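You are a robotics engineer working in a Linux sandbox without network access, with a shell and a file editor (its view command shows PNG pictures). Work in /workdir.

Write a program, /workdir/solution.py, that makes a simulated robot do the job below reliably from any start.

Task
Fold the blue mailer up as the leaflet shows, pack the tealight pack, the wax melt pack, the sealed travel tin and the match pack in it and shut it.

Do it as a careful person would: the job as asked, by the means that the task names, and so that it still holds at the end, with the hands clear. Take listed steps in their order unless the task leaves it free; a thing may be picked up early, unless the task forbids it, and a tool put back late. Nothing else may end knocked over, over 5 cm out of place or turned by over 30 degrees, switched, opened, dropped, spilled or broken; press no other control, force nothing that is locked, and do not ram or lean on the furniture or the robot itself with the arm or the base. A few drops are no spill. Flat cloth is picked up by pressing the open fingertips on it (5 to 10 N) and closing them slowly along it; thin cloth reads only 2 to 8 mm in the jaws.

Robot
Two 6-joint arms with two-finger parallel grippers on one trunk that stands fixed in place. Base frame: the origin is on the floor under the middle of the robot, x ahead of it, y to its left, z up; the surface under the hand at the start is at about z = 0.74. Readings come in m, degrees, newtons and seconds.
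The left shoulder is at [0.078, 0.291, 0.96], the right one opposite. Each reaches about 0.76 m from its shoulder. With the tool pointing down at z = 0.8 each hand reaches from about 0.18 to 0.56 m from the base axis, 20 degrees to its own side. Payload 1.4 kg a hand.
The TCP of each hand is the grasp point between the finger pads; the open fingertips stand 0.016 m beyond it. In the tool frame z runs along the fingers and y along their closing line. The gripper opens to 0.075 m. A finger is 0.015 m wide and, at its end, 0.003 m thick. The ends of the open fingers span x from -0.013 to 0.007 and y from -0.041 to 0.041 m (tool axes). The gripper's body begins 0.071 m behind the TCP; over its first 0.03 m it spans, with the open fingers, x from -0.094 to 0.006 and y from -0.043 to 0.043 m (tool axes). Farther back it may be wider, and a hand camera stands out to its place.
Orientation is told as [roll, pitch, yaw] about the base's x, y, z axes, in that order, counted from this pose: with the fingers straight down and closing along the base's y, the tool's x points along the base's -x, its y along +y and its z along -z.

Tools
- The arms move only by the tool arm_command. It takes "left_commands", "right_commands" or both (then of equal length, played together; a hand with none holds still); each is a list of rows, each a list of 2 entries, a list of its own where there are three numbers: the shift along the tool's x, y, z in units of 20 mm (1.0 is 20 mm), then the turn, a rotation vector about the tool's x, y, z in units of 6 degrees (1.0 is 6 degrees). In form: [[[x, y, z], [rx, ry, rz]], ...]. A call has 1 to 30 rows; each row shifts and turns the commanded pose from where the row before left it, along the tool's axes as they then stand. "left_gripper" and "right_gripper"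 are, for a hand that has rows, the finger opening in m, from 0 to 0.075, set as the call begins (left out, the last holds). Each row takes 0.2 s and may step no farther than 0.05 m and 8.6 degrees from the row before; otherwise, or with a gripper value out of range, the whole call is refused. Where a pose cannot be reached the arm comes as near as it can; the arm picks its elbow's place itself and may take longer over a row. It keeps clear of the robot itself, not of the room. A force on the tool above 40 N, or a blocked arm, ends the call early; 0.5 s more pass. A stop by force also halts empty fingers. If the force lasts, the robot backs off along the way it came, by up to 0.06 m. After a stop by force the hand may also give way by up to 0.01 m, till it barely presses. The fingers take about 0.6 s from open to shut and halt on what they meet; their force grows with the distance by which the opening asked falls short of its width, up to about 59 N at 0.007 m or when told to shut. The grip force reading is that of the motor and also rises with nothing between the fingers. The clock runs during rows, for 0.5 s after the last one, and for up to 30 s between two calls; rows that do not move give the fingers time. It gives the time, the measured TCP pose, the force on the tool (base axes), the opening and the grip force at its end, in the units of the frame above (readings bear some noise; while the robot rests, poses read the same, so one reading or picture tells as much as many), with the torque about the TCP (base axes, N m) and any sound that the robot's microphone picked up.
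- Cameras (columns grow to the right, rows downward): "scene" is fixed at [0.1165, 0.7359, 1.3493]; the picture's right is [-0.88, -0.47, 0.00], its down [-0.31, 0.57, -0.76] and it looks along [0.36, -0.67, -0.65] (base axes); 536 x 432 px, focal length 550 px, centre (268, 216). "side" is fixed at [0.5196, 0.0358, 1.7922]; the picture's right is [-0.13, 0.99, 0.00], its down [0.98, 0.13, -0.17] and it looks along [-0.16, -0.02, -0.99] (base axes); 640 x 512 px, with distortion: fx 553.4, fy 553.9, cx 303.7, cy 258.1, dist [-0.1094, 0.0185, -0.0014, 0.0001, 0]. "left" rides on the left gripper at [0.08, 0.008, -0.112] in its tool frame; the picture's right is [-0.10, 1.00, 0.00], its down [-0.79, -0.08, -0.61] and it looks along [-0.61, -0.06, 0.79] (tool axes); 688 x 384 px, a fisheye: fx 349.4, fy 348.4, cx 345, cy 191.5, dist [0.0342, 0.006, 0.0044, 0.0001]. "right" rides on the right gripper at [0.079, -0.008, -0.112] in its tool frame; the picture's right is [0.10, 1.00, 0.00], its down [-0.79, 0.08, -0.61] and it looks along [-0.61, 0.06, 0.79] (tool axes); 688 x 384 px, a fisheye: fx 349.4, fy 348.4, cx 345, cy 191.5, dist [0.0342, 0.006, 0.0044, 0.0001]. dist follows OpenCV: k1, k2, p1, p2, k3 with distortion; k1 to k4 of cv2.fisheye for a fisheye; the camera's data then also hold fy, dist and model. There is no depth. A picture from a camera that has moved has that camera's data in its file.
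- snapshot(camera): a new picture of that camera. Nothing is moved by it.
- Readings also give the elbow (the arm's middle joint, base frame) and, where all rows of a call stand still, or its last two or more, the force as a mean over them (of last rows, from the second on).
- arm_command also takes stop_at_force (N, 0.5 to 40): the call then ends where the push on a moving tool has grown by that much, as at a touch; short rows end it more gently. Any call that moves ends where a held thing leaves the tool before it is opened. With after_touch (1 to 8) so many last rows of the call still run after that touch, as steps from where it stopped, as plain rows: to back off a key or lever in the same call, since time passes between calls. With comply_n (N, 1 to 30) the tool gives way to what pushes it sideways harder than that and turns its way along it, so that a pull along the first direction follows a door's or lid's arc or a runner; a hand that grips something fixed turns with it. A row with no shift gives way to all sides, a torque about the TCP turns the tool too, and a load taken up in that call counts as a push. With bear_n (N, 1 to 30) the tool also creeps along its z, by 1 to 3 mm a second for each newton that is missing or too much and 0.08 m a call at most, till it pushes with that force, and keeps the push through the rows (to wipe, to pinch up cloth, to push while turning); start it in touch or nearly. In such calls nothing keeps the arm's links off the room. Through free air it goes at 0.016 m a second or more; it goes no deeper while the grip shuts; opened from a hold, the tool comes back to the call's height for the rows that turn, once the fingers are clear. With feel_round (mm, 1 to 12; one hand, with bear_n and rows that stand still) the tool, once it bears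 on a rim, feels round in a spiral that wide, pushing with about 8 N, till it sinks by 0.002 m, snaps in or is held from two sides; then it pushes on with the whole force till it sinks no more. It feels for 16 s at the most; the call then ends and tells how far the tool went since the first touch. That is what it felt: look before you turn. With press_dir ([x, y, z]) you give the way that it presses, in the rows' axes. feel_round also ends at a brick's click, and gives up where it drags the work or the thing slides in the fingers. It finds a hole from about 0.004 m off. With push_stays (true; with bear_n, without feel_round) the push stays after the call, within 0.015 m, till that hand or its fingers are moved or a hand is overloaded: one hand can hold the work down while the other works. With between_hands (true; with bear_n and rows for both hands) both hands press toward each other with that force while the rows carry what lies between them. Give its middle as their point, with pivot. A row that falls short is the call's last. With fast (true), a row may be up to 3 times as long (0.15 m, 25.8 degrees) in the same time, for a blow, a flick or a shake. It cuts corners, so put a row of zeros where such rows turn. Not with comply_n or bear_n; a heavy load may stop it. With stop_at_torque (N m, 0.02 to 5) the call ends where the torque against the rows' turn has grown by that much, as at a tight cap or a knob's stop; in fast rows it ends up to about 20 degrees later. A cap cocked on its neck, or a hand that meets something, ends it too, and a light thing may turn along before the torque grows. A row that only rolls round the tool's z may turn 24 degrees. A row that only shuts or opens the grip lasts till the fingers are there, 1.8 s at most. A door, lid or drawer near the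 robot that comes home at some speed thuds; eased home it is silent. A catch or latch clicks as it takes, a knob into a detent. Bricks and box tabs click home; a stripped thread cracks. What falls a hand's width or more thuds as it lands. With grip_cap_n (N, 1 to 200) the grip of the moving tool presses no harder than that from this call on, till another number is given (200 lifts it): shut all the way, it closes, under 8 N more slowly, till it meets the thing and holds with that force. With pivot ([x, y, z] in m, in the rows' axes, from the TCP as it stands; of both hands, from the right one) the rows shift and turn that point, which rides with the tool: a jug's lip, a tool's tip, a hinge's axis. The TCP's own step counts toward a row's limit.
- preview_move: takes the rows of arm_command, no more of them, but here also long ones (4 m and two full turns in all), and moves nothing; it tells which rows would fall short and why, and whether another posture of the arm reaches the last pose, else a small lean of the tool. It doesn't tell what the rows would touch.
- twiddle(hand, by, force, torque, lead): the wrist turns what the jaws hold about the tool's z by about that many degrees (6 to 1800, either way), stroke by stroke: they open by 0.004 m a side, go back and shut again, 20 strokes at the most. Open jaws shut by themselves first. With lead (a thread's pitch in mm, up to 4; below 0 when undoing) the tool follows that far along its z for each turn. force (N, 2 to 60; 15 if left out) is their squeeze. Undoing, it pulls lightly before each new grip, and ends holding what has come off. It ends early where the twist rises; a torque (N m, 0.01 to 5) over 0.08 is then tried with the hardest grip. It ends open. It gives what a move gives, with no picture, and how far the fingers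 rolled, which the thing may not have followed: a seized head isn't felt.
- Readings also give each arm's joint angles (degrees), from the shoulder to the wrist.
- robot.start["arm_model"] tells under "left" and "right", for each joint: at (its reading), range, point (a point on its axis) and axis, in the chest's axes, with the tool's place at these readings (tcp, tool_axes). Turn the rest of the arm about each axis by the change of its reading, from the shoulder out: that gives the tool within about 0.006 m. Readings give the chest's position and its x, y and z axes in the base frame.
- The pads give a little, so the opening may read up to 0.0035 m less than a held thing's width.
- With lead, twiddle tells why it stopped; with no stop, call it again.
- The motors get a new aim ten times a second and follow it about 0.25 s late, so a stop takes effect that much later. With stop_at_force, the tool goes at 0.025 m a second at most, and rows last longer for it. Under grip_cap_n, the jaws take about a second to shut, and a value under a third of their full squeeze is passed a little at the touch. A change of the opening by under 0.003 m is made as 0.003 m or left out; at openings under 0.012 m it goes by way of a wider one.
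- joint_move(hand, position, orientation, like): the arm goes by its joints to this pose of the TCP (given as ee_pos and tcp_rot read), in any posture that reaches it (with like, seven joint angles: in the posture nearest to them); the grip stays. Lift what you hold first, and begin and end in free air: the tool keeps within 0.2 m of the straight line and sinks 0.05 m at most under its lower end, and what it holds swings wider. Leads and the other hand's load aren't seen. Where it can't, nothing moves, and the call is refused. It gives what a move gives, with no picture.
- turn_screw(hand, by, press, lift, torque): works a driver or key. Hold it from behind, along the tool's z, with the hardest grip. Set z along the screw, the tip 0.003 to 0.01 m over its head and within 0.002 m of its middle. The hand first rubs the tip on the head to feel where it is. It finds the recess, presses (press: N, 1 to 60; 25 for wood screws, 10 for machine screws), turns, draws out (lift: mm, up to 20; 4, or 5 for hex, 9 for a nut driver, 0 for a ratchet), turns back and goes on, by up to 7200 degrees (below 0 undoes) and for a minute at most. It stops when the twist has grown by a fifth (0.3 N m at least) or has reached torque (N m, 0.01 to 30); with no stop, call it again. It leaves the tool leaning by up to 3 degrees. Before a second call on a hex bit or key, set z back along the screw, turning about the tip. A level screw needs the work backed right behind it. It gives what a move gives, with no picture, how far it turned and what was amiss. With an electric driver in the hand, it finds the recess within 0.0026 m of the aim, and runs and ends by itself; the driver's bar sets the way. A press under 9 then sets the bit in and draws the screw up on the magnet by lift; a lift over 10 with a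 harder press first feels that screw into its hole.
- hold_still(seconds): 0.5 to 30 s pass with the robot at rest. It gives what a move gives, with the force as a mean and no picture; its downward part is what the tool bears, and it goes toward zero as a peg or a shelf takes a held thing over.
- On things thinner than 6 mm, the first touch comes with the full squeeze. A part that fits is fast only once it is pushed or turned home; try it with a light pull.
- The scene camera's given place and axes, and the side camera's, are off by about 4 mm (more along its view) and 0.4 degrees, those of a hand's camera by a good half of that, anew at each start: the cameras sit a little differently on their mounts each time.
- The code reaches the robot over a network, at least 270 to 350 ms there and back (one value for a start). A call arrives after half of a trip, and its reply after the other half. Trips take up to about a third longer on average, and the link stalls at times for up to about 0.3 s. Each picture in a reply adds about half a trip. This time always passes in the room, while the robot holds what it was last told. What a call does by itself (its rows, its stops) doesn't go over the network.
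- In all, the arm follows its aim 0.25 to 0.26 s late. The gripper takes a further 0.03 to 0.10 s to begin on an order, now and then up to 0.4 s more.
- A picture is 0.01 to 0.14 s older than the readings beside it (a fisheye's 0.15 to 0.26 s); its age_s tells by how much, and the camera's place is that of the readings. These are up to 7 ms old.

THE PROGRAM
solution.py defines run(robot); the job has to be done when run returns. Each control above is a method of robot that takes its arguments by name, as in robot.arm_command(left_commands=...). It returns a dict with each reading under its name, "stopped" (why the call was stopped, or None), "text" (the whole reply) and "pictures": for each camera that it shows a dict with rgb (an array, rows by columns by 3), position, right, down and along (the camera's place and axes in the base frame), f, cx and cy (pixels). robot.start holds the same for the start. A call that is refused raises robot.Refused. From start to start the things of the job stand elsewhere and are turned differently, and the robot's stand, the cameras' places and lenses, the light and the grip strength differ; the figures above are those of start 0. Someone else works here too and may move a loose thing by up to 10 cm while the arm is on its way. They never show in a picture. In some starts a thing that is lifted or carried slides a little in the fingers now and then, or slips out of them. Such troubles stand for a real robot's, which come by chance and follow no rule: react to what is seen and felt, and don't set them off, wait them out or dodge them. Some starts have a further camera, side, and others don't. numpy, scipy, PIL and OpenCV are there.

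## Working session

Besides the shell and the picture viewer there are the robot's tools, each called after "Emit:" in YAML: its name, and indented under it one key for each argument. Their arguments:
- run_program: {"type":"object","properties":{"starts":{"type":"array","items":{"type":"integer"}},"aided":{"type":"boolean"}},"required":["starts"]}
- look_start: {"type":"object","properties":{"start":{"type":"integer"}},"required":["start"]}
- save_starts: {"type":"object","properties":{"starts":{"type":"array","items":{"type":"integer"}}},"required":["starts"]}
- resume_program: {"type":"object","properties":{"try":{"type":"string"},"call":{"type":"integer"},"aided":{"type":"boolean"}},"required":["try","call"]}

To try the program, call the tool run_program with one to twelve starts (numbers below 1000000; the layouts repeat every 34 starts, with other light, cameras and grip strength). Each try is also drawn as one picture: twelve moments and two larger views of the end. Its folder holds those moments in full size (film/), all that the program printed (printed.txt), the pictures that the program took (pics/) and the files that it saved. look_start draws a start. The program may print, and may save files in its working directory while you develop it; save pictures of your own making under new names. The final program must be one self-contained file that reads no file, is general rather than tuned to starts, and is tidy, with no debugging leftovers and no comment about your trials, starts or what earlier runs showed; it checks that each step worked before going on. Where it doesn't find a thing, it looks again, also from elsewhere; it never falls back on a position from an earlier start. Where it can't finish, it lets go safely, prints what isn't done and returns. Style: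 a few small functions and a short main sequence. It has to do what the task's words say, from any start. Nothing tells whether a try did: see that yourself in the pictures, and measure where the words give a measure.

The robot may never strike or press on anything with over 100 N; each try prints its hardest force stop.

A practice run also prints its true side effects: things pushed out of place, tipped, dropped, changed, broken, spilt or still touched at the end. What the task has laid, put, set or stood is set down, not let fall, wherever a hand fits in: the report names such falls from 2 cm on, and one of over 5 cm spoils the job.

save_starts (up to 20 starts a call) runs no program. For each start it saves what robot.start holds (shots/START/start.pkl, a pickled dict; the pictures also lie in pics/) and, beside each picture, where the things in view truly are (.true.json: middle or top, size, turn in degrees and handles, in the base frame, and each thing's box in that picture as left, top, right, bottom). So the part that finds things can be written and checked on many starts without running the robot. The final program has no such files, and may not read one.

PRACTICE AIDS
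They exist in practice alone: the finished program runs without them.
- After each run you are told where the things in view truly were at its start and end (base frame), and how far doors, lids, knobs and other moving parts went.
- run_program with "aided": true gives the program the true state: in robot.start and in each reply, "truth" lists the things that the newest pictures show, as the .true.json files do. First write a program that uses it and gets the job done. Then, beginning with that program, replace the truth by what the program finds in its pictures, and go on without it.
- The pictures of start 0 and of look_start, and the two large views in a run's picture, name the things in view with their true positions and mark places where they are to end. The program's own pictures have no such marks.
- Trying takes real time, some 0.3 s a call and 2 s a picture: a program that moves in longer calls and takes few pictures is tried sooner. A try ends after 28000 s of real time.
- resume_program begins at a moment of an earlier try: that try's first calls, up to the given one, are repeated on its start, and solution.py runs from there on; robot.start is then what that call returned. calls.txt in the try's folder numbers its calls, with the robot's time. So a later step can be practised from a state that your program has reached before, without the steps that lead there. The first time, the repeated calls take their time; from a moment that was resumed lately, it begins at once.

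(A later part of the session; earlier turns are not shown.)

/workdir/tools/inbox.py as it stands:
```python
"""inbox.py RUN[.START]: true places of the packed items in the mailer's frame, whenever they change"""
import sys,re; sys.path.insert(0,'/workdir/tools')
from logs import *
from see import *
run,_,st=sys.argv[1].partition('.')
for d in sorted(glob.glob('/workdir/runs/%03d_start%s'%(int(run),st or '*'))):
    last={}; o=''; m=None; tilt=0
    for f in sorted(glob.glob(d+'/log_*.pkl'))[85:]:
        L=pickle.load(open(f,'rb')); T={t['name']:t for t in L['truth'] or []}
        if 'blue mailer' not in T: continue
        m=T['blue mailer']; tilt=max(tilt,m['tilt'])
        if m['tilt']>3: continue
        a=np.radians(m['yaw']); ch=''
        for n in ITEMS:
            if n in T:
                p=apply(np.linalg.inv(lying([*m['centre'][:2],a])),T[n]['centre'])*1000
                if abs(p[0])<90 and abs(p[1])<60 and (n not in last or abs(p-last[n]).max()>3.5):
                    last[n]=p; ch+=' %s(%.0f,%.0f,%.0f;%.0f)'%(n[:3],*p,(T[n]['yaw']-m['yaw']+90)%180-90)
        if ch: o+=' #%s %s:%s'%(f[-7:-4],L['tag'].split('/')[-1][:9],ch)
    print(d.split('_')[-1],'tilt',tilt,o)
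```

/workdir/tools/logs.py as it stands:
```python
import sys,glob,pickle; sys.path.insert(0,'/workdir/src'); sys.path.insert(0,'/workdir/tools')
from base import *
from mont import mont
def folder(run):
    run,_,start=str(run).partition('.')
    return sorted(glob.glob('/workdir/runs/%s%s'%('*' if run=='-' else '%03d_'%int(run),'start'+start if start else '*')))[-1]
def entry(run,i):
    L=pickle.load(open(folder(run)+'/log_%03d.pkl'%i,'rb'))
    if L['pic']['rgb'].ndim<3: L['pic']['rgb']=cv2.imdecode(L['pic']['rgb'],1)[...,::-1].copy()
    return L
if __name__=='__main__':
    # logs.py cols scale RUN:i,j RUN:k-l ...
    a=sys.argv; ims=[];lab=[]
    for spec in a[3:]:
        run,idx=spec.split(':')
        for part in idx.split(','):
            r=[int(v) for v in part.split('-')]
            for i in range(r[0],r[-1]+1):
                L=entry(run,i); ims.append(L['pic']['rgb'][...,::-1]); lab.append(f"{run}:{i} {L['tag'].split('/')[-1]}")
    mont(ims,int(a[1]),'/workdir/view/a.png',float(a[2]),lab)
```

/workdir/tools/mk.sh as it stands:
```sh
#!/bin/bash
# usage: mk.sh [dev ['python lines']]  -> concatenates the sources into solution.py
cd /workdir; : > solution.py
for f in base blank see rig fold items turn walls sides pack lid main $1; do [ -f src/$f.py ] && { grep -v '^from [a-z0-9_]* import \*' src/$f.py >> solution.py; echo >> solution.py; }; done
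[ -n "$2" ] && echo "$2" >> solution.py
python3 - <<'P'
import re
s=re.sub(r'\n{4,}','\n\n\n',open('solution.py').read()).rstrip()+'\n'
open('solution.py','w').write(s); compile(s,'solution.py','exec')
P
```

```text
truly, at the start (base frame, m): blue mailer middle [0.467, 0.113, 0.741], turned 143.0 degrees; tealight pack middle [0.328, 0.418, 0.749], turned -115.0 degrees; blue mailer inside top [0.465, 0.11, 0.743], turned 143.0 degrees; wax melt pack middle [0.485, 0.424, 0.749], turned -109.0 degrees; sealed travel tin middle [0.529, -0.127, 0.75], turned 118.0 degrees; match pack middle [0.51, -0.228, 0.748], turned -20.0 degrees; blue mailer right inner wall middle [0.317, 0.225, 0.741], turned to 0.0 degrees (shut 90.0, open 0.0); blue mailer right wall top middle [0.343, 0.206, 0.741], turned to 0.0 degrees (shut 90.0, open 0.0); blue votive cup middle [0.39, -0.41, 0.766], turned -90.0 degrees; blue mailer right outer wall middle [0.369, 0.186, 0.741], turned to -0.0 degrees (shut 90.0, open 0.0); blue mailer right front ear middle [0.426, 0.252, 0.741], turned to -0.0 degrees (shut 90.0, open 0.0); green votive cup middle [0.39, -0.51, 0.766], turned -90.0 degrees; blue mailer right back ear middle [0.322, 0.113, 0.741], turned to 0.0 degrees (shut 90.0, open 0.0); white votive cup middle [0.49, -0.41, 0.766], turned -90.0 degrees; red votive cup middle [0.49, -0.51, 0.766], turned -90.0 degrees; blue mailer right lid wing middle [0.279, 0.034, 0.741], turned to 0.0 degrees (shut 90.0, open 0.0)
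truly, at the end (base frame, m): blue votive cup middle [0.39, -0.41, 0.766], turned -90.0 degrees; green votive cup middle [0.39, -0.51, 0.766], turned -90.0 degrees; white votive cup middle [0.49, -0.41, 0.766], turned -90.0 degrees; blue mailer left wall top middle [0.421, 0.101, 0.8], turned to 80.4 degrees (shut 90.0, open 0.0); blue mailer left outer wall middle [0.421, 0.104, 0.771], turned to 89.6 degrees (shut 90.0, open 0.0); blue mailer right wall top middle [0.422, -0.079, 0.8], turned to 80.7 degrees (shut 90.0, open 0.0); blue mailer left inner wall middle [0.421, 0.097, 0.772], turned to 98.8 degrees (shut 90.0, open 0.0); blue mailer right outer wall middle [0.422, -0.083, 0.771], turned to 89.6 degrees (shut 90.0, open 0.0); red votive cup middle [0.49, -0.51, 0.766], turned -90.0 degrees; blue mailer right inner wall middle [0.422, -0.076, 0.772], turned to 98.5 degrees (shut 90.0, open 0.0); blue mailer front wall middle [0.362, 0.01, 0.77], turned to 89.2 degrees (shut 90.0, open 0.0); blue mailer lid middle [0.422, 0.011, 0.797], turned to 91.1 degrees (shut 90.0, open 0.0); blue mailer back wall middle [0.48, 0.011, 0.771], turned to 91.2 degrees (shut 90.0, open 0.0)
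truly, parts that move: blue mailer right inner wall turns from 90 (shut) to 0 (open) degrees: 0 at the start, 0 to 111 on the way, 98.5 at the end; blue mailer right wall top turns from 90 (shut) to 0 (open) degrees: 0 at the start, 0 to 98.6 on the way, 80.7 at the end; blue mailer right outer wall turns from 90 (shut) to 0 (open) degrees: -0 at the start, -0 to 90.6 on the way, 89.6 at the end; blue mailer right front ear turns from 90 (shut) to 0 (open) degrees: -0 at the start, -38.2 to 166.1 on the way, 89.5 at the end; blue mailer right back ear turns from 90 (shut) to 0 (open) degrees: 0 at the start, -33.4 to 172 on the way, 89.5 at the end; blue mailer right lid wing turns from 90 (shut) to 0 (open) degrees: 0 at the start, 0 to 172 on the way, 90.8 at the end; blue mailer tuck flap turns from 90 (shut) to 0 (open) degrees: -0 at the start, -0 to 122.2 on the way, 88.5 at the end; blue mailer front wall turns from 90 (shut) to 0 (open) degrees: 0 at the start, 0 to 149.5 on the way, 89.2 at the end
END 938.5

start 86: the program ran to its end; ended at 920 s after 496 calls; force stops 0; side effects: none; picture: runs/079_start86/film.png
truly, at the start (base frame, m): blue mailer middle [0.344, 0.045, 0.741], turned 42.0 degrees; tealight pack middle [0.3, 0.426, 0.749], turned 59.0 degrees; blue mailer inside top [0.342, 0.048, 0.743], turned 42.0 degrees; wax melt pack middle [0.381, 0.293, 0.749], turned -101.0 degrees; sealed travel tin middle [0.248, -0.209, 0.75], turned -7.0 degrees; match pack middle [0.459, -0.222, 0.748], turned -156.0 degrees; blue mailer left outer wall middle [0.253, -0.037, 0.741], turned to -0.0 degrees (shut 90.0, open 0.0); blue mailer left wall top middle [0.229, -0.058, 0.741], turned to 0.0 degrees (shut 90.0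, open 0.0); blue mailer left front ear middle [0.316, -0.097, 0.741], turned to -0.0 degrees (shut 90.0, open 0.0); blue mailer right lid wing middle [0.304, 0.245, 0.741], turned to 0.0 degrees (shut 90.0, open 0.0); blue mailer right back ear middle [0.373, 0.187, 0.741], turned to 0.0 degrees (shut 90.0, open 0.0); blue mailer left inner wall middle [0.205, -0.079, 0.741], turned to 0.0 degrees (shut 90.0, open 0.0); blue mailer left back ear middle [0.2, 0.032, 0.741], turned to 0.0 degrees (shut 90.0, open 0.0); blue mailer front wall middle [0.403, -0.02, 0.741], turned to 0.0 degrees (shut 90.0, open 0.0); blue mailer right outer wall middle [0.436, 0.127, 0.741], turned to -0.0 degrees (shut 90.0, open 0.0); blue mailer right wall top middle [0.46, 0.149, 0.741], turned to 0.0 degrees (shut 90.0, open 0.0)
truly, at the end (base frame, m): blue votive cup middle [0.29, -0.46, 0.766], turned -90.0 degrees; white votive cup middle [0.39, -0.46, 0.766], turned -90.0 degrees; green votive cup middle [0.29, -0.56, 0.766], turned -90.0 degrees; blue mailer left wall top middle [0.424, 0.096, 0.8], turned to 80.3 degrees (shut 90.0, open 0.0); red votive cup middle [0.39, -0.56, 0.766], turned -90.0 degrees; blue mailer right wall top middle [0.429, -0.084, 0.8], turned to 82.6 degrees (shut 90.0, open 0.0); blue mailer left outer wall middle [0.424, 0.1, 0.771], turned to 89.6 degrees (shut 90.0, open 0.0); blue mailer left inner wall middle [0.424, 0.092, 0.772], turned to 98.9 degrees (shut 90.0, open 0.0); blue mailer right outer wall middle [0.429, -0.087, 0.771], turned to 89.6 degrees (shut 90.0, open 0.0); blue mailer right inner wall middle [0.429, -0.08, 0.772], turned to 96.7 degrees (shut 90.0, open 0.0); blue mailer front wall middle [0.367, 0.004, 0.77],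 turned to 89.2 degrees (shut 90.0, open 0.0); blue mailer lid middle [0.427, 0.006, 0.797], turned to 91.1 degrees (shut 90.0, open 0.0); blue mailer back wall middle [0.485, 0.008, 0.771], turned to 91.2 degrees (shut 90.0, open 0.0)
truly, parts that move: blue mailer left outer wall turns from 90 (shut) to 0 (open) degrees: -0 at the start, -0 to 90.6 on the way, 89.6 at the end; blue mailer left wall top turns from 90 (shut) to 0 (open) degrees: 0 at the start, 0 to 98.7 on the way, 80.3 at the end; blue mailer left front ear turns from 90 (shut) to 0 (open) degrees: -0 at the start, -28.3 to 166.6 on the way, 89.5 at the end; blue mailer right lid wing turns from 90 (shut) to 0 (open) degrees: 0 at the start, 0 to 172 on the way, 92.1 at the end; blue mailer right back ear turns from 90 (shut) to 0 (open) degrees: 0 at the start, -36.7 to 172 on the way, 89.5 at the end; blue mailer left inner wall turns from 90 (shut) to 0 (open) degrees: 0 at the start, 0 to 111.2 on the way, 98.9 at the end; blue mailer left back ear turns from 90 (shut) to 0 (open) degrees: 0 at the start, -36.7 to 167.6 on the way, 89.5 at the end; blue mailer front wall turns from 90 (shut) to 0 (open) degrees: 0 at the start, 0 to 147.2 on the way, 89.2 at the end
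END 915.1

start 87: the program ran to its end; ended at 930 s after 525 calls; force stops 0; side effects: none; picture: runs/079_start87/film.png
truly, at the start (base frame, m): blue mailer middle [0.397, 0.087, 0.741], turned -106.0 degrees; tealight pack middle [0.344, 0.455, 0.749], turned -151.0 degrees; blue mailer inside top [0.401, 0.086, 0.743], turned -106.0 degrees; wax melt pack middle [0.518, 0.357, 0.749], turned -31.0 degrees; sealed travel tin middle [0.404, -0.272, 0.75], turned -46.0 degrees; match pack middle [0.581, -0.243, 0.748], turned -83.0 degrees; blue mailer left front ear middle [0.345, 0.222, 0.741], turned to -0.0 degrees (shut 90.0, open 0.0); blue mailer right front ear middle [0.282, -0.001, 0.741], turned to -0.0 degrees (shut 90.0, open 0.0); blue mailer right wall top middle [0.355, -0.062, 0.741], turned to 0.0 degrees (shut 90.0, open 0.0); blue mailer right inner wall middle [0.346, -0.092, 0.741], turned to 0.0 degrees (shut 90.0, open 0.0); blue mailer right outer wall middle [0.364, -0.031, 0.741], turned to -0.0 degrees (shut 90.0, open 0.0); blue mailer left outer wall middle [0.431, 0.205, 0.741], turned to -0.0 degrees (shut 90.0, open 0.0); blue mailer left wall top middle [0.439, 0.236, 0.741], turned to 0.0 degrees (shut 90.0, open 0.0); blue mailer front wall middle [0.313, 0.111, 0.741], turned to 0.0 degrees (shut 90.0, open 0.0); blue mailer left inner wall middle [0.448, 0.267, 0.741], turned to 0.0 degrees (shut 90.0, open 0.0); blue mailer right back ear middle [0.449, -0.048, 0.741], turned to 0.0 degrees (shut 90.0, open 0.0)
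truly, at the end (base frame, m): blue votive cup middle [0.39, -0.41, 0.766], turned -90.0 degrees; green votive cup middle [0.39, -0.51, 0.766], turned -90.0 degrees; white votive cup middle [0.49, -0.41, 0.766], turned -90.0 degrees; blue mailer left wall top middle [0.418, 0.098, 0.8], turned to 80.7 degrees (shut 90.0, open 0.0); blue mailer left outer wall middle [0.418, 0.101, 0.771], turned to 89.6 degrees (shut 90.0, open 0.0); blue mailer right wall top middle [0.416, -0.083, 0.8], turned to 80.5 degrees (shut 90.0, open 0.0); blue mailer left inner wall middle [0.418, 0.094, 0.772], turned to 98.5 degrees (shut 90.0, open 0.0); red votive cup middle [0.49, -0.51, 0.766], turned -90.0 degrees; blue mailer right outer wall middle [0.415, -0.086, 0.771], turned to 89.6 degrees (shut 90.0, open 0.0); blue mailer right inner wall middle [0.416, -0.079, 0.772], turned to 98.7 degrees (shut 90.0, open 0.0); blue mailer right lid wing middle [0.416, -0.074, 0.776], turned to 91.0 degrees (shut 90.0, open 0.0); blue mailer front wall middle [0.357, 0.008, 0.77], turned to 89.2 degrees (shut 90.0, open 0.0); blue mailer tuck flap middle [0.36, 0.008, 0.769], turned to 88.5 degrees (shut 90.0, open 0.0); blue mailer lid middle [0.417, 0.007, 0.797], turned to 91.0 degrees (shut 90.0, open 0.0); blue mailer back wall middle [0.475, 0.007, 0.771], turned to 91.3 degrees (shut 90.0, open 0.0)
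truly, parts that move: blue mailer left front ear turns from 90 (shut) to 0 (open) degrees: -0 at the start, -24.5 to 167.4 on the way, 89.5 at the end; blue mailer right front ear turns from 90 (shut) to 0 (open) degrees: -0 at the start, -24.5 to 166 on the way, 89.5 at the end; blue mailer right wall top turns from 90 (shut) to 0 (open) degrees: 0 at the start, 0 to 98.6 on the way, 80.5 at the end; blue mailer right inner wall turns from 90 (shut) to 0 (open) degrees: 0 at the start, 0 to 111 on the way, 98.7 at the end; blue mailer right outer wall turns from 90 (shut) to 0 (open) degrees: -0 at the start, -0 to 90.6 on the way, 89.6 at the end; blue mailer left outer wall turns from 90 (shut) to 0 (open) degrees: -0 at the start, -0 to 90.6 on the way, 89.6 at the end; blue mailer left wall top turns from 90 (shut) to 0 (open) degrees: 0 at the start, 0 to 99.1 on the way, 80.7 at the end; blue mailer front wall turns from 90 (shut) to 0 (open) degrees: 0 at the start, 0 to 145.4 on the way, 89.2 at the end
END 924.8
```

```bash
cd /workdir; python3 tools/inbox.py 79 2>&1 | cut -c1-200; grep -n "" runs/079_start72/log.txt | grep -B12 -A22 "WITHDRAW" | grep -v felt | cut -c1-250; grep -h "face_robot/pinch\|LOOK raise_front/push" runs/079_start76/log.txt | cut -c1-160
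```

```text
start68 tilt 0  #102 lower_int: tea(-18,9,90;0) #104 in_mailer: tea(-33,31,12;-1) #106 lower_int: wax(-26,-8,89;-1) #108 in_mailer: tea(-32,37,12;-1) wax(-39,-15,12;0) #110 lower_int: sea(23,8,91;27) 
start72 tilt 0  #099 lower_int: tea(-20,14,86;0) #101 in_mailer: tea(-33,31,12;-1) #103 lower_int: wax(-22,-8,87;-2) #105 in_mailer: tea(-33,36,12;-2) wax(-35,-15,12;-3) #107 lower_int: sea(28,0,91;-3
start76 tilt 0  #104 lower_int: tea(-19,12,87;-1) #106 in_mailer: tea(-33,30,12;-2) #108 lower_int: wax(-22,-11,86;-1) #110 in_mailer: tea(-34,33,12;-1) wax(-34,-18,12;-1) #115 lower_int: sea(23,1,88;
start79 tilt 0  #097 lower_int: tea(-17,7,87;0) #099 in_mailer: tea(-31,28,12;-2) #101 lower_int: wax(-23,-11,88;-2) #103 in_mailer: tea(-30,33,12;-2) wax(-30,-18,12;-2) #105 lower_int: sea(25,4,90;-8
start80 tilt 0  #096 lower_int: tea(-16,7,88;-1) #098 in_mailer: tea(-27,25,12;-1) #100 lower_int: wax(-22,-12,88;-2) #102 in_mailer: tea(-26,32,12;-1) wax(-33,-21,12;-1) #104 lower_int: sea(28,4,90;-
start81 tilt 0  #099 lower_int: tea(-16,10,88;1) #101 in_mailer: tea(-29,21,12;-7) #103 lower_int: wax(-20,-15,86;-7) #105 in_mailer: tea(-27,33,12;5) wax(-28,-25,12;-9) #107 lower_int: sea(25,2,87;69
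start82 tilt 0  #095 lower_int: tea(-13,6,89;1) #097 in_mailer: tea(-29,29,12;-2) #101 lower_int: wax(-21,-7,82;-3) #103 in_mailer: tea(-28,33,12;-3) wax(-35,-18,12;-3) #107 lower_int: sea(24,4,92;57)
start83 tilt 0  #105 lower_int: tea(-17,10,90;0) #107 in_mailer: tea(-30,29,12;0) #109 lower_int: wax(-21,-6,86;0) #111 in_mailer: tea(-30,34,12;0) wax(-33,-16,12;-1) #115 lower_int: sea(31,2,90;-39) 
start84 tilt 0  #104 lower_int: tea(-17,8,88;0) #106 in_mailer: tea(-28,26,12;0) #108 lower_int: wax(-16,-10,88;0) #110 in_mailer: tea(-27,30,12;-1) wax(-26,-22,12;0) #112 lower_int: sea(26,6,90;26) #
start85 tilt 0  #104 lower_int: tea(-19,8,85;1) #106 in_mailer: tea(-32,26,12;0) #110 lower_int: wax(-16,-9,86;0) #112 in_mailer: tea(-31,32,12;0) wax(-28,-22,12;-1) #114 lower_int: sea(24,8,89;73) #1
start86 tilt 0  #101 lower_int: tea(-8,8,88;0) #103 in_mailer: tea(-22,29,12;-1) #105 lower_int: wax(-15,-10,89;-1) #107 in_mailer: wax(-29,-19,12;-1) #109 lower_int: sea(28,5,93;-41) #111 in_mailer: 
start87 tilt 0  #106 lower_int: tea(-17,9,93;0) #108 in_mailer: tea(-25,22,12;-4) #110 lower_int: wax(-16,-13,86;-3) #112 in_mailer: wax(-29,-20,21;-1) #114 lower_int: sea(30,6,90;55) #116 in_mailer: 
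394: 757.9 c416   fold_flaps/fold_wing  | L -67 58 94 e 1 3 2 F -0.0 -0.2 -7.1 w2.0 | R 160 56 132 e 1 -1 1 F -1.0 0.5 -0.5 w61.8
395: 757.9 c419 #131 LOOK fold_flaps/fold_wing n287 ag0.98 at 410 6 265 err 2 -5 -0 wingR=90(90) 0.6s
396: 762.1 c420   fold_flaps/take_tuck  | L -68 58 93 e 1 4 1 F -0.1 -0.1 -7.1 w2.0 | R 112 58 214 e 2 -2 2 F 0.4 -0.7 -0.5 w56.0
397: 762.1 c423 #134 LOOK fold_flaps/take_tuck n237 ag0.95 at 411 6 265 err 3 -5 -0 0.6s
398: 766.5 c424   fold_flaps/take_tuck  | L -68 58 93 e 1 5 1 F 0.1 -0.0 -7.1 w2.0 | R 23 58 202 e 3 -2 5 F 0.5 -0.5 -1.2 w56.0
399: 768.6 c425   fold_flaps/take_tuck  | L -68 58 93 e 1 5 1 F 0.1 -0.0 -7.1 w2.0 | R 23 56 202 e 3 -4 4 F 0.2 -0.1 -1.2 w2.0
400: 772.5 c426   fold_flaps/twist_tuck  | L -69 84 92 e -2 9 3 F -0.9 -7.9 -2.5 w2.0 | R 23 83 171 e 3 -4 4 F -2.8 7.5 -1.8 w2.0
401: 781.1 c428   fold_flaps/twist_tuck  | L -70 61 94 e -3 1 1 F -0.2 -1.7 -5.2 w2.3 | R 22 38 189 e 2 -3 2 F -1.1 3.1 -2.8 w2.0
402: 782.8 c429   fold_flaps/change_hands  | L 70 52 88 e 2 -1 -5 F 1.6 -1.9 0.8 w61.8
403: 784.6 c430   fold_flaps/change_hands  | L 145 50 123 e -4 -1 2 F 1.4 -2.5 1.6 w61.8
404: 787.0 c431   change_hands/bear  | R -23 39 188 e -3 -2 2 F 1.5 2.9 -9.5 w2.0
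405: 787.0 c432 !! fold_flaps/fold_wing  left hand out of reach, approached as far as the arm can: row 2 (row 2: joint 4 at its end (1 is at the shoulder); short by 0.006 m and 1.0 degrees)
406: 788.2 c432 !! WITHDRAW a hand could not get to its place
407: 788.2 c433 #135 PEEK failed at 411 6 265 err 1 -6 -0 front=90(?) back=89(90) tuck=58(60) outerL=90(90) topL=80(80) innerL=99(99) fearL=90(?) bearL=90(90) outerR=89(?) topR=80(80) innerR=99(?) fearR=90(?) bearR=90(?) wingR=90(90)
408: 791.9 c436 !! attempt/withdraw  left hand out of reach, approached as far as the arm can: row 1 (row 1: joint 4 at its end (1 is at the shoulder); short by 0.007 m and 0.0 degrees)
409: 803.9 c440   park/fly  | L 310 -158 175 e -1 2 0 F 0.1 -0.4 0.0 w74.8
410: 803.9 c440 joint_move
411: 808.9 c442   park/fly  | R -350 -104 172 e -4 -3 -3 F 0.2 -0.1 2.7 w20.0
412: 808.9 c442 joint_move
413: 810.1 c447 #139 LOOK attempt/regain n684 ag0.94 at 412 7 265 err 3 -5 -1 1.2s
414: 814.5 c448   park/fly  | L 310 -159 174 e -0 0 -1 F -0.1 -0.1 0.6 w74.8
415: 818.8 c449   pinch/hover  | R -32 -59 97 e -2 -1 1 F 0.4 0.0 -0.6 w40.0
416: 818.8 c452 #142 LOOK pinch/hover n316 ag0.96 at 412 8 266 err 3 -4 -0 tuck=60(57) 0.8s
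417: 823.2 c453   face_robot/pinch  | R -30 -59 38 e 0 2 2 F 0.4 0.1 -1.1 w46.1
418: 824.9 c454   face_robot/pinch  | R -31 -60 37 e -1 -2 1 F 0.0 0.2 -0.7 w2.6
419: 826.5 c455   face_robot/carry  | R -45 -71 37 e -1 3 1 F 0.4 0.0 -0.9 w2.6
420: 827.6 c456   face_robot/let_go  | R -30 -56 38 e -0 2 2 F 0.4 0.1 -1.0 w2.6
421: 829.2 c457   face_robot/let_go  | R -30 -56 38 e 0 2 2 F 0.4 0.1 -1.0 w39.7
422: 831.3 c458   face_robot/let_go  | R -32 -58 92 e -2 0 -4 F -0.4 -0.2 1.7 w39.7
423: 831.3 c461 #145 LOOK fold_flaps/face_robot n369 ag0.95 at 398 -1 270 err 1 -4 -0 0.7s
424: 837.4 c462   fold_flaps/take_tuck  | R 111 31 196 e 1 1 2 F -0.5 1.6 -0.6 w55.7
425: 837.4 c465 #148 LOOK fold_flaps/take_tuck n386 ag0.92 at 399 -1 270 err 2 -4 -0 0.6s
426: 841.8 c466   fold_flaps/take_tuck  | R 20 42 186 e -0 -1 0 F -0.5 1.5 -0.6 w55.7
427: 843.6 c467   fold_flaps/take_tuck  | R 20 41 186 e 0 -2 -0 F -0.9 1.8 -0.7 w2.0
428: 845.8 c468   change_hands/bear  | R -20 41 185 e -0 -1 -1 F 0.7 1.3 -7.5 w2.0
 247.4 c141 #51 LOOK raise_front/push_front_wall n515 ag0.99 at 389 47 188 err 6 1 0 front=90(87) fearL=-16(-15) fearR=-14(-15) 0.7s
 257.6 c147   face_robot/pinch  | R -29 -59 31 e 1 -1 6 F 0.5 -0.6 -2.1 w40.0
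 259.8 c148   face_robot/pinch  | R -29 -59 29 e 1 -1 4 F 0.3 -0.5 -1.4 w2.3
 749.2 c410   face_robot/pinch  | L -29 -57 39 e 1 1 3 F 0.8 0.3 -1.9 w40.0
 751.0 c411   face_robot/pinch  | L -29 -57 38 e 1 1 2 F 0.4 0.2 -1.3 w2.5
```

```bash
cd /workdir; ls runs/078_start76/state_*; tools/mk.sh dev 'DEV.retry=True; DEV.resume="078_start76"; DEV.call=162; DEV.stop="fold_sides"'; python3 tools/inbox.py 79 2>&1 | awk '{n=split($0,a,"#"); print $1, a[n]}' | cut -c1-150
```

```text
runs/078_start76/state_fold_ears_c162.pkl
runs/078_start76/state_lay_out_c34.pkl
runs/078_start76/state_raise_back_c59.pkl
runs/078_start76/state_raise_front_c137.pkl
start68 117 in_mailer: sea(44,32,13;30) mat(37,-24,11;0)
start72 161 shut_lid: wax(-36,-19,12;0)
start76 155 shut_lid: wax(-33,-22,12;0) mat(40,-26,11;0)
start79 113 in_mailer: sea(41,31,13;-80) mat(37,-25,11;-1)
start80 112 in_mailer: sea(42,31,13;-15) mat(41,-24,11;1)
start81 126 fold_wing: sea(39,27,13;74)
start82 113 in_mailer: sea(43,32,13;62) mat(39,-24,11;0)
start83 121 in_mailer: sea(45,31,13;-36) mat(45,-24,11;0)
start84 146 shut_lid: mat(39,-27,11;-1)
start85 120 in_mailer: sea(42,32,13;76) mat(40,-24,11;0)
start86 143 shut_lid: wax(-28,-23,12;-1) sea(45,27,13;-39) mat(43,-27,11;-1)
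start87 122 in_mailer: wax(-29,-19,12;-4) sea(46,33,13;57) mat(43,-21,11;1)
```

Emit:
resume_program:
  try: "078_start76"
  call: 162
  aided: true

```text
start 76: the program ran to its end; ended at 1135 s after 424 calls; force stops 0; side effects: none; picture: runs/080_start76/film.png
truly, at the start (base frame, m): blue mailer middle [0.379, 0.017, 0.741], turned 151.0 degrees; tealight pack middle [0.56, 0.225, 0.749], turned 84.0 degrees; blue mailer inside top [0.377, 0.013, 0.743], turned 151.0 degrees; wax melt pack middle [0.478, 0.338, 0.749], turned 137.0 degrees; sealed travel tin middle [0.573, -0.278, 0.75], turned 31.0 degrees; match pack middle [0.321, -0.416, 0.748], turned 123.0 degrees; blue votive cup middle [0.39, -0.56, 0.766], turned -90.0 degrees; green votive cup middle [0.39, -0.66, 0.766], turned -90.0 degrees; white votive cup middle [0.49, -0.56, 0.766], turned -90.0 degrees; red votive cup middle [0.49, -0.66, 0.766], turned -90.0 degrees; blue mailer right front ear middle [0.32, 0.149, 0.741], turned to -0.0 degrees (shut 90.0, open 0.0); blue mailer tuck flap middle [0.252, -0.208, 0.741], turned to -0.0 degrees (shut 90.0, open 0.0); blue mailer left lid wing middle [0.382, -0.187, 0.741], turned to 0.0 degrees (shut 90.0, open 0.0); blue mailer right inner wall middle [0.216, 0.108, 0.741], turned to -0.0 degrees (shut 90.0, open 0.0); blue mailer right wall top middle [0.244, 0.093, 0.741], turned to -0.0 degrees (shut 90.0, open 0.0); blue mailer right outer wall middle [0.272, 0.077, 0.741], turned to -0.0 degrees (shut 90.0, open 0.0)
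truly, at the end (base frame, m): blue mailer middle [0.418, -0.002, 0.741], turned -91.0 degrees; tealight pack middle [0.363, 0.295, 0.749], turned 180.0 degrees; blue mailer inside top [0.422, -0.002, 0.743], turned -91.0 degrees; wax melt pack middle [0.478, 0.338, 0.749], turned 137.0 degrees; sealed travel tin middle [0.573, -0.278, 0.75], turned 31.0 degrees; match pack middle [0.321, -0.416, 0.748], turned 123.0 degrees; blue mailer right inner wall middle [0.414, -0.189, 0.742], turned to -0.0 degrees (shut 90.0, open 0.0); blue mailer left inner wall middle [0.422, 0.184, 0.743], turned to 0.3 degrees (shut 90.0, open 0.0); blue mailer right wall top middle [0.415, -0.157, 0.742], turned to 0.1 degrees (shut 90.0, open 0.0); blue mailer left wall top middle [0.421, 0.152, 0.742], turned to 0.4 degrees (shut 90.0, open 0.0); blue mailer right front ear middle [0.378, -0.093, 0.773], turned to 87.4 degrees (shut 90.0, open 0.0); blue votive cup middle [0.39, -0.56, 0.766], turned -90.0 degrees; blue mailer left front ear middle [0.382, 0.086, 0.773], turned to 96.1 degrees (shut 90.0, open 0.0); blue mailer right outer wall middle [0.416, -0.125, 0.741], turned to -0.0 degrees (shut 90.0, open 0.0); blue mailer left outer wall middle [0.421, 0.12, 0.742], turned to 0.4 degrees (shut 90.0, open 0.0); blue mailer right lid wing middle [0.492, -0.107, 0.857], turned to 1.0 degrees (shut 90.0, open 0.0)
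truly, parts that move: blue mailer right front ear turns from 90 (shut) to 0 (open) degrees: -0 at the start, -7.9 to 166.6 on the way, 87.4 at the end; blue mailer tuck flap turns from 90 (shut) to 0 (open) degrees: -0 at the start, -0 to 5.8 on the way, 0.3 at the end; blue mailer left lid wing turns from 90 (shut) to 0 (open) degrees: 0 at the start, 0 to 0.2 on the way, 0.2 at the end; blue mailer right inner wall turns from 90 (shut) to 0 (open) degrees: -0 at the start, -0.1 to -0 on the way, -0 at the end; blue mailer right wall top turns from 90 (shut) to 0 (open) degrees: -0 at the start, -0.1 to 0.1 on the way, 0.1 at the end; blue mailer right outer wall turns from 90 (shut) to 0 (open) degrees: -0 at the start, -2.8 to 1 on the way, -0 at the end; blue mailer lid turns from 90 (shut) to 0 (open) degrees: -0 at the start, -0.5 to 29.4 on the way, 7.4 at the end; blue mailer right lid wing turns from 90 (shut) to 0 (open) degrees: 0 at the start, 0 to 4.8 on the way, 1 at the end
resumed fold_ears 162 clock 278.7 280.0 ee off 0.0004
retry at 487 c263: an ear does not stay in
retry at 718 c374: a side wall does not click home
retry at 844 c436: a side wall does not click home
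retry at 978 c504: a side wall does not click home
retry at 1112 c572: a side wall does not click home
FAILED in fold_sides at 1133.8 a side wall does not click home
```

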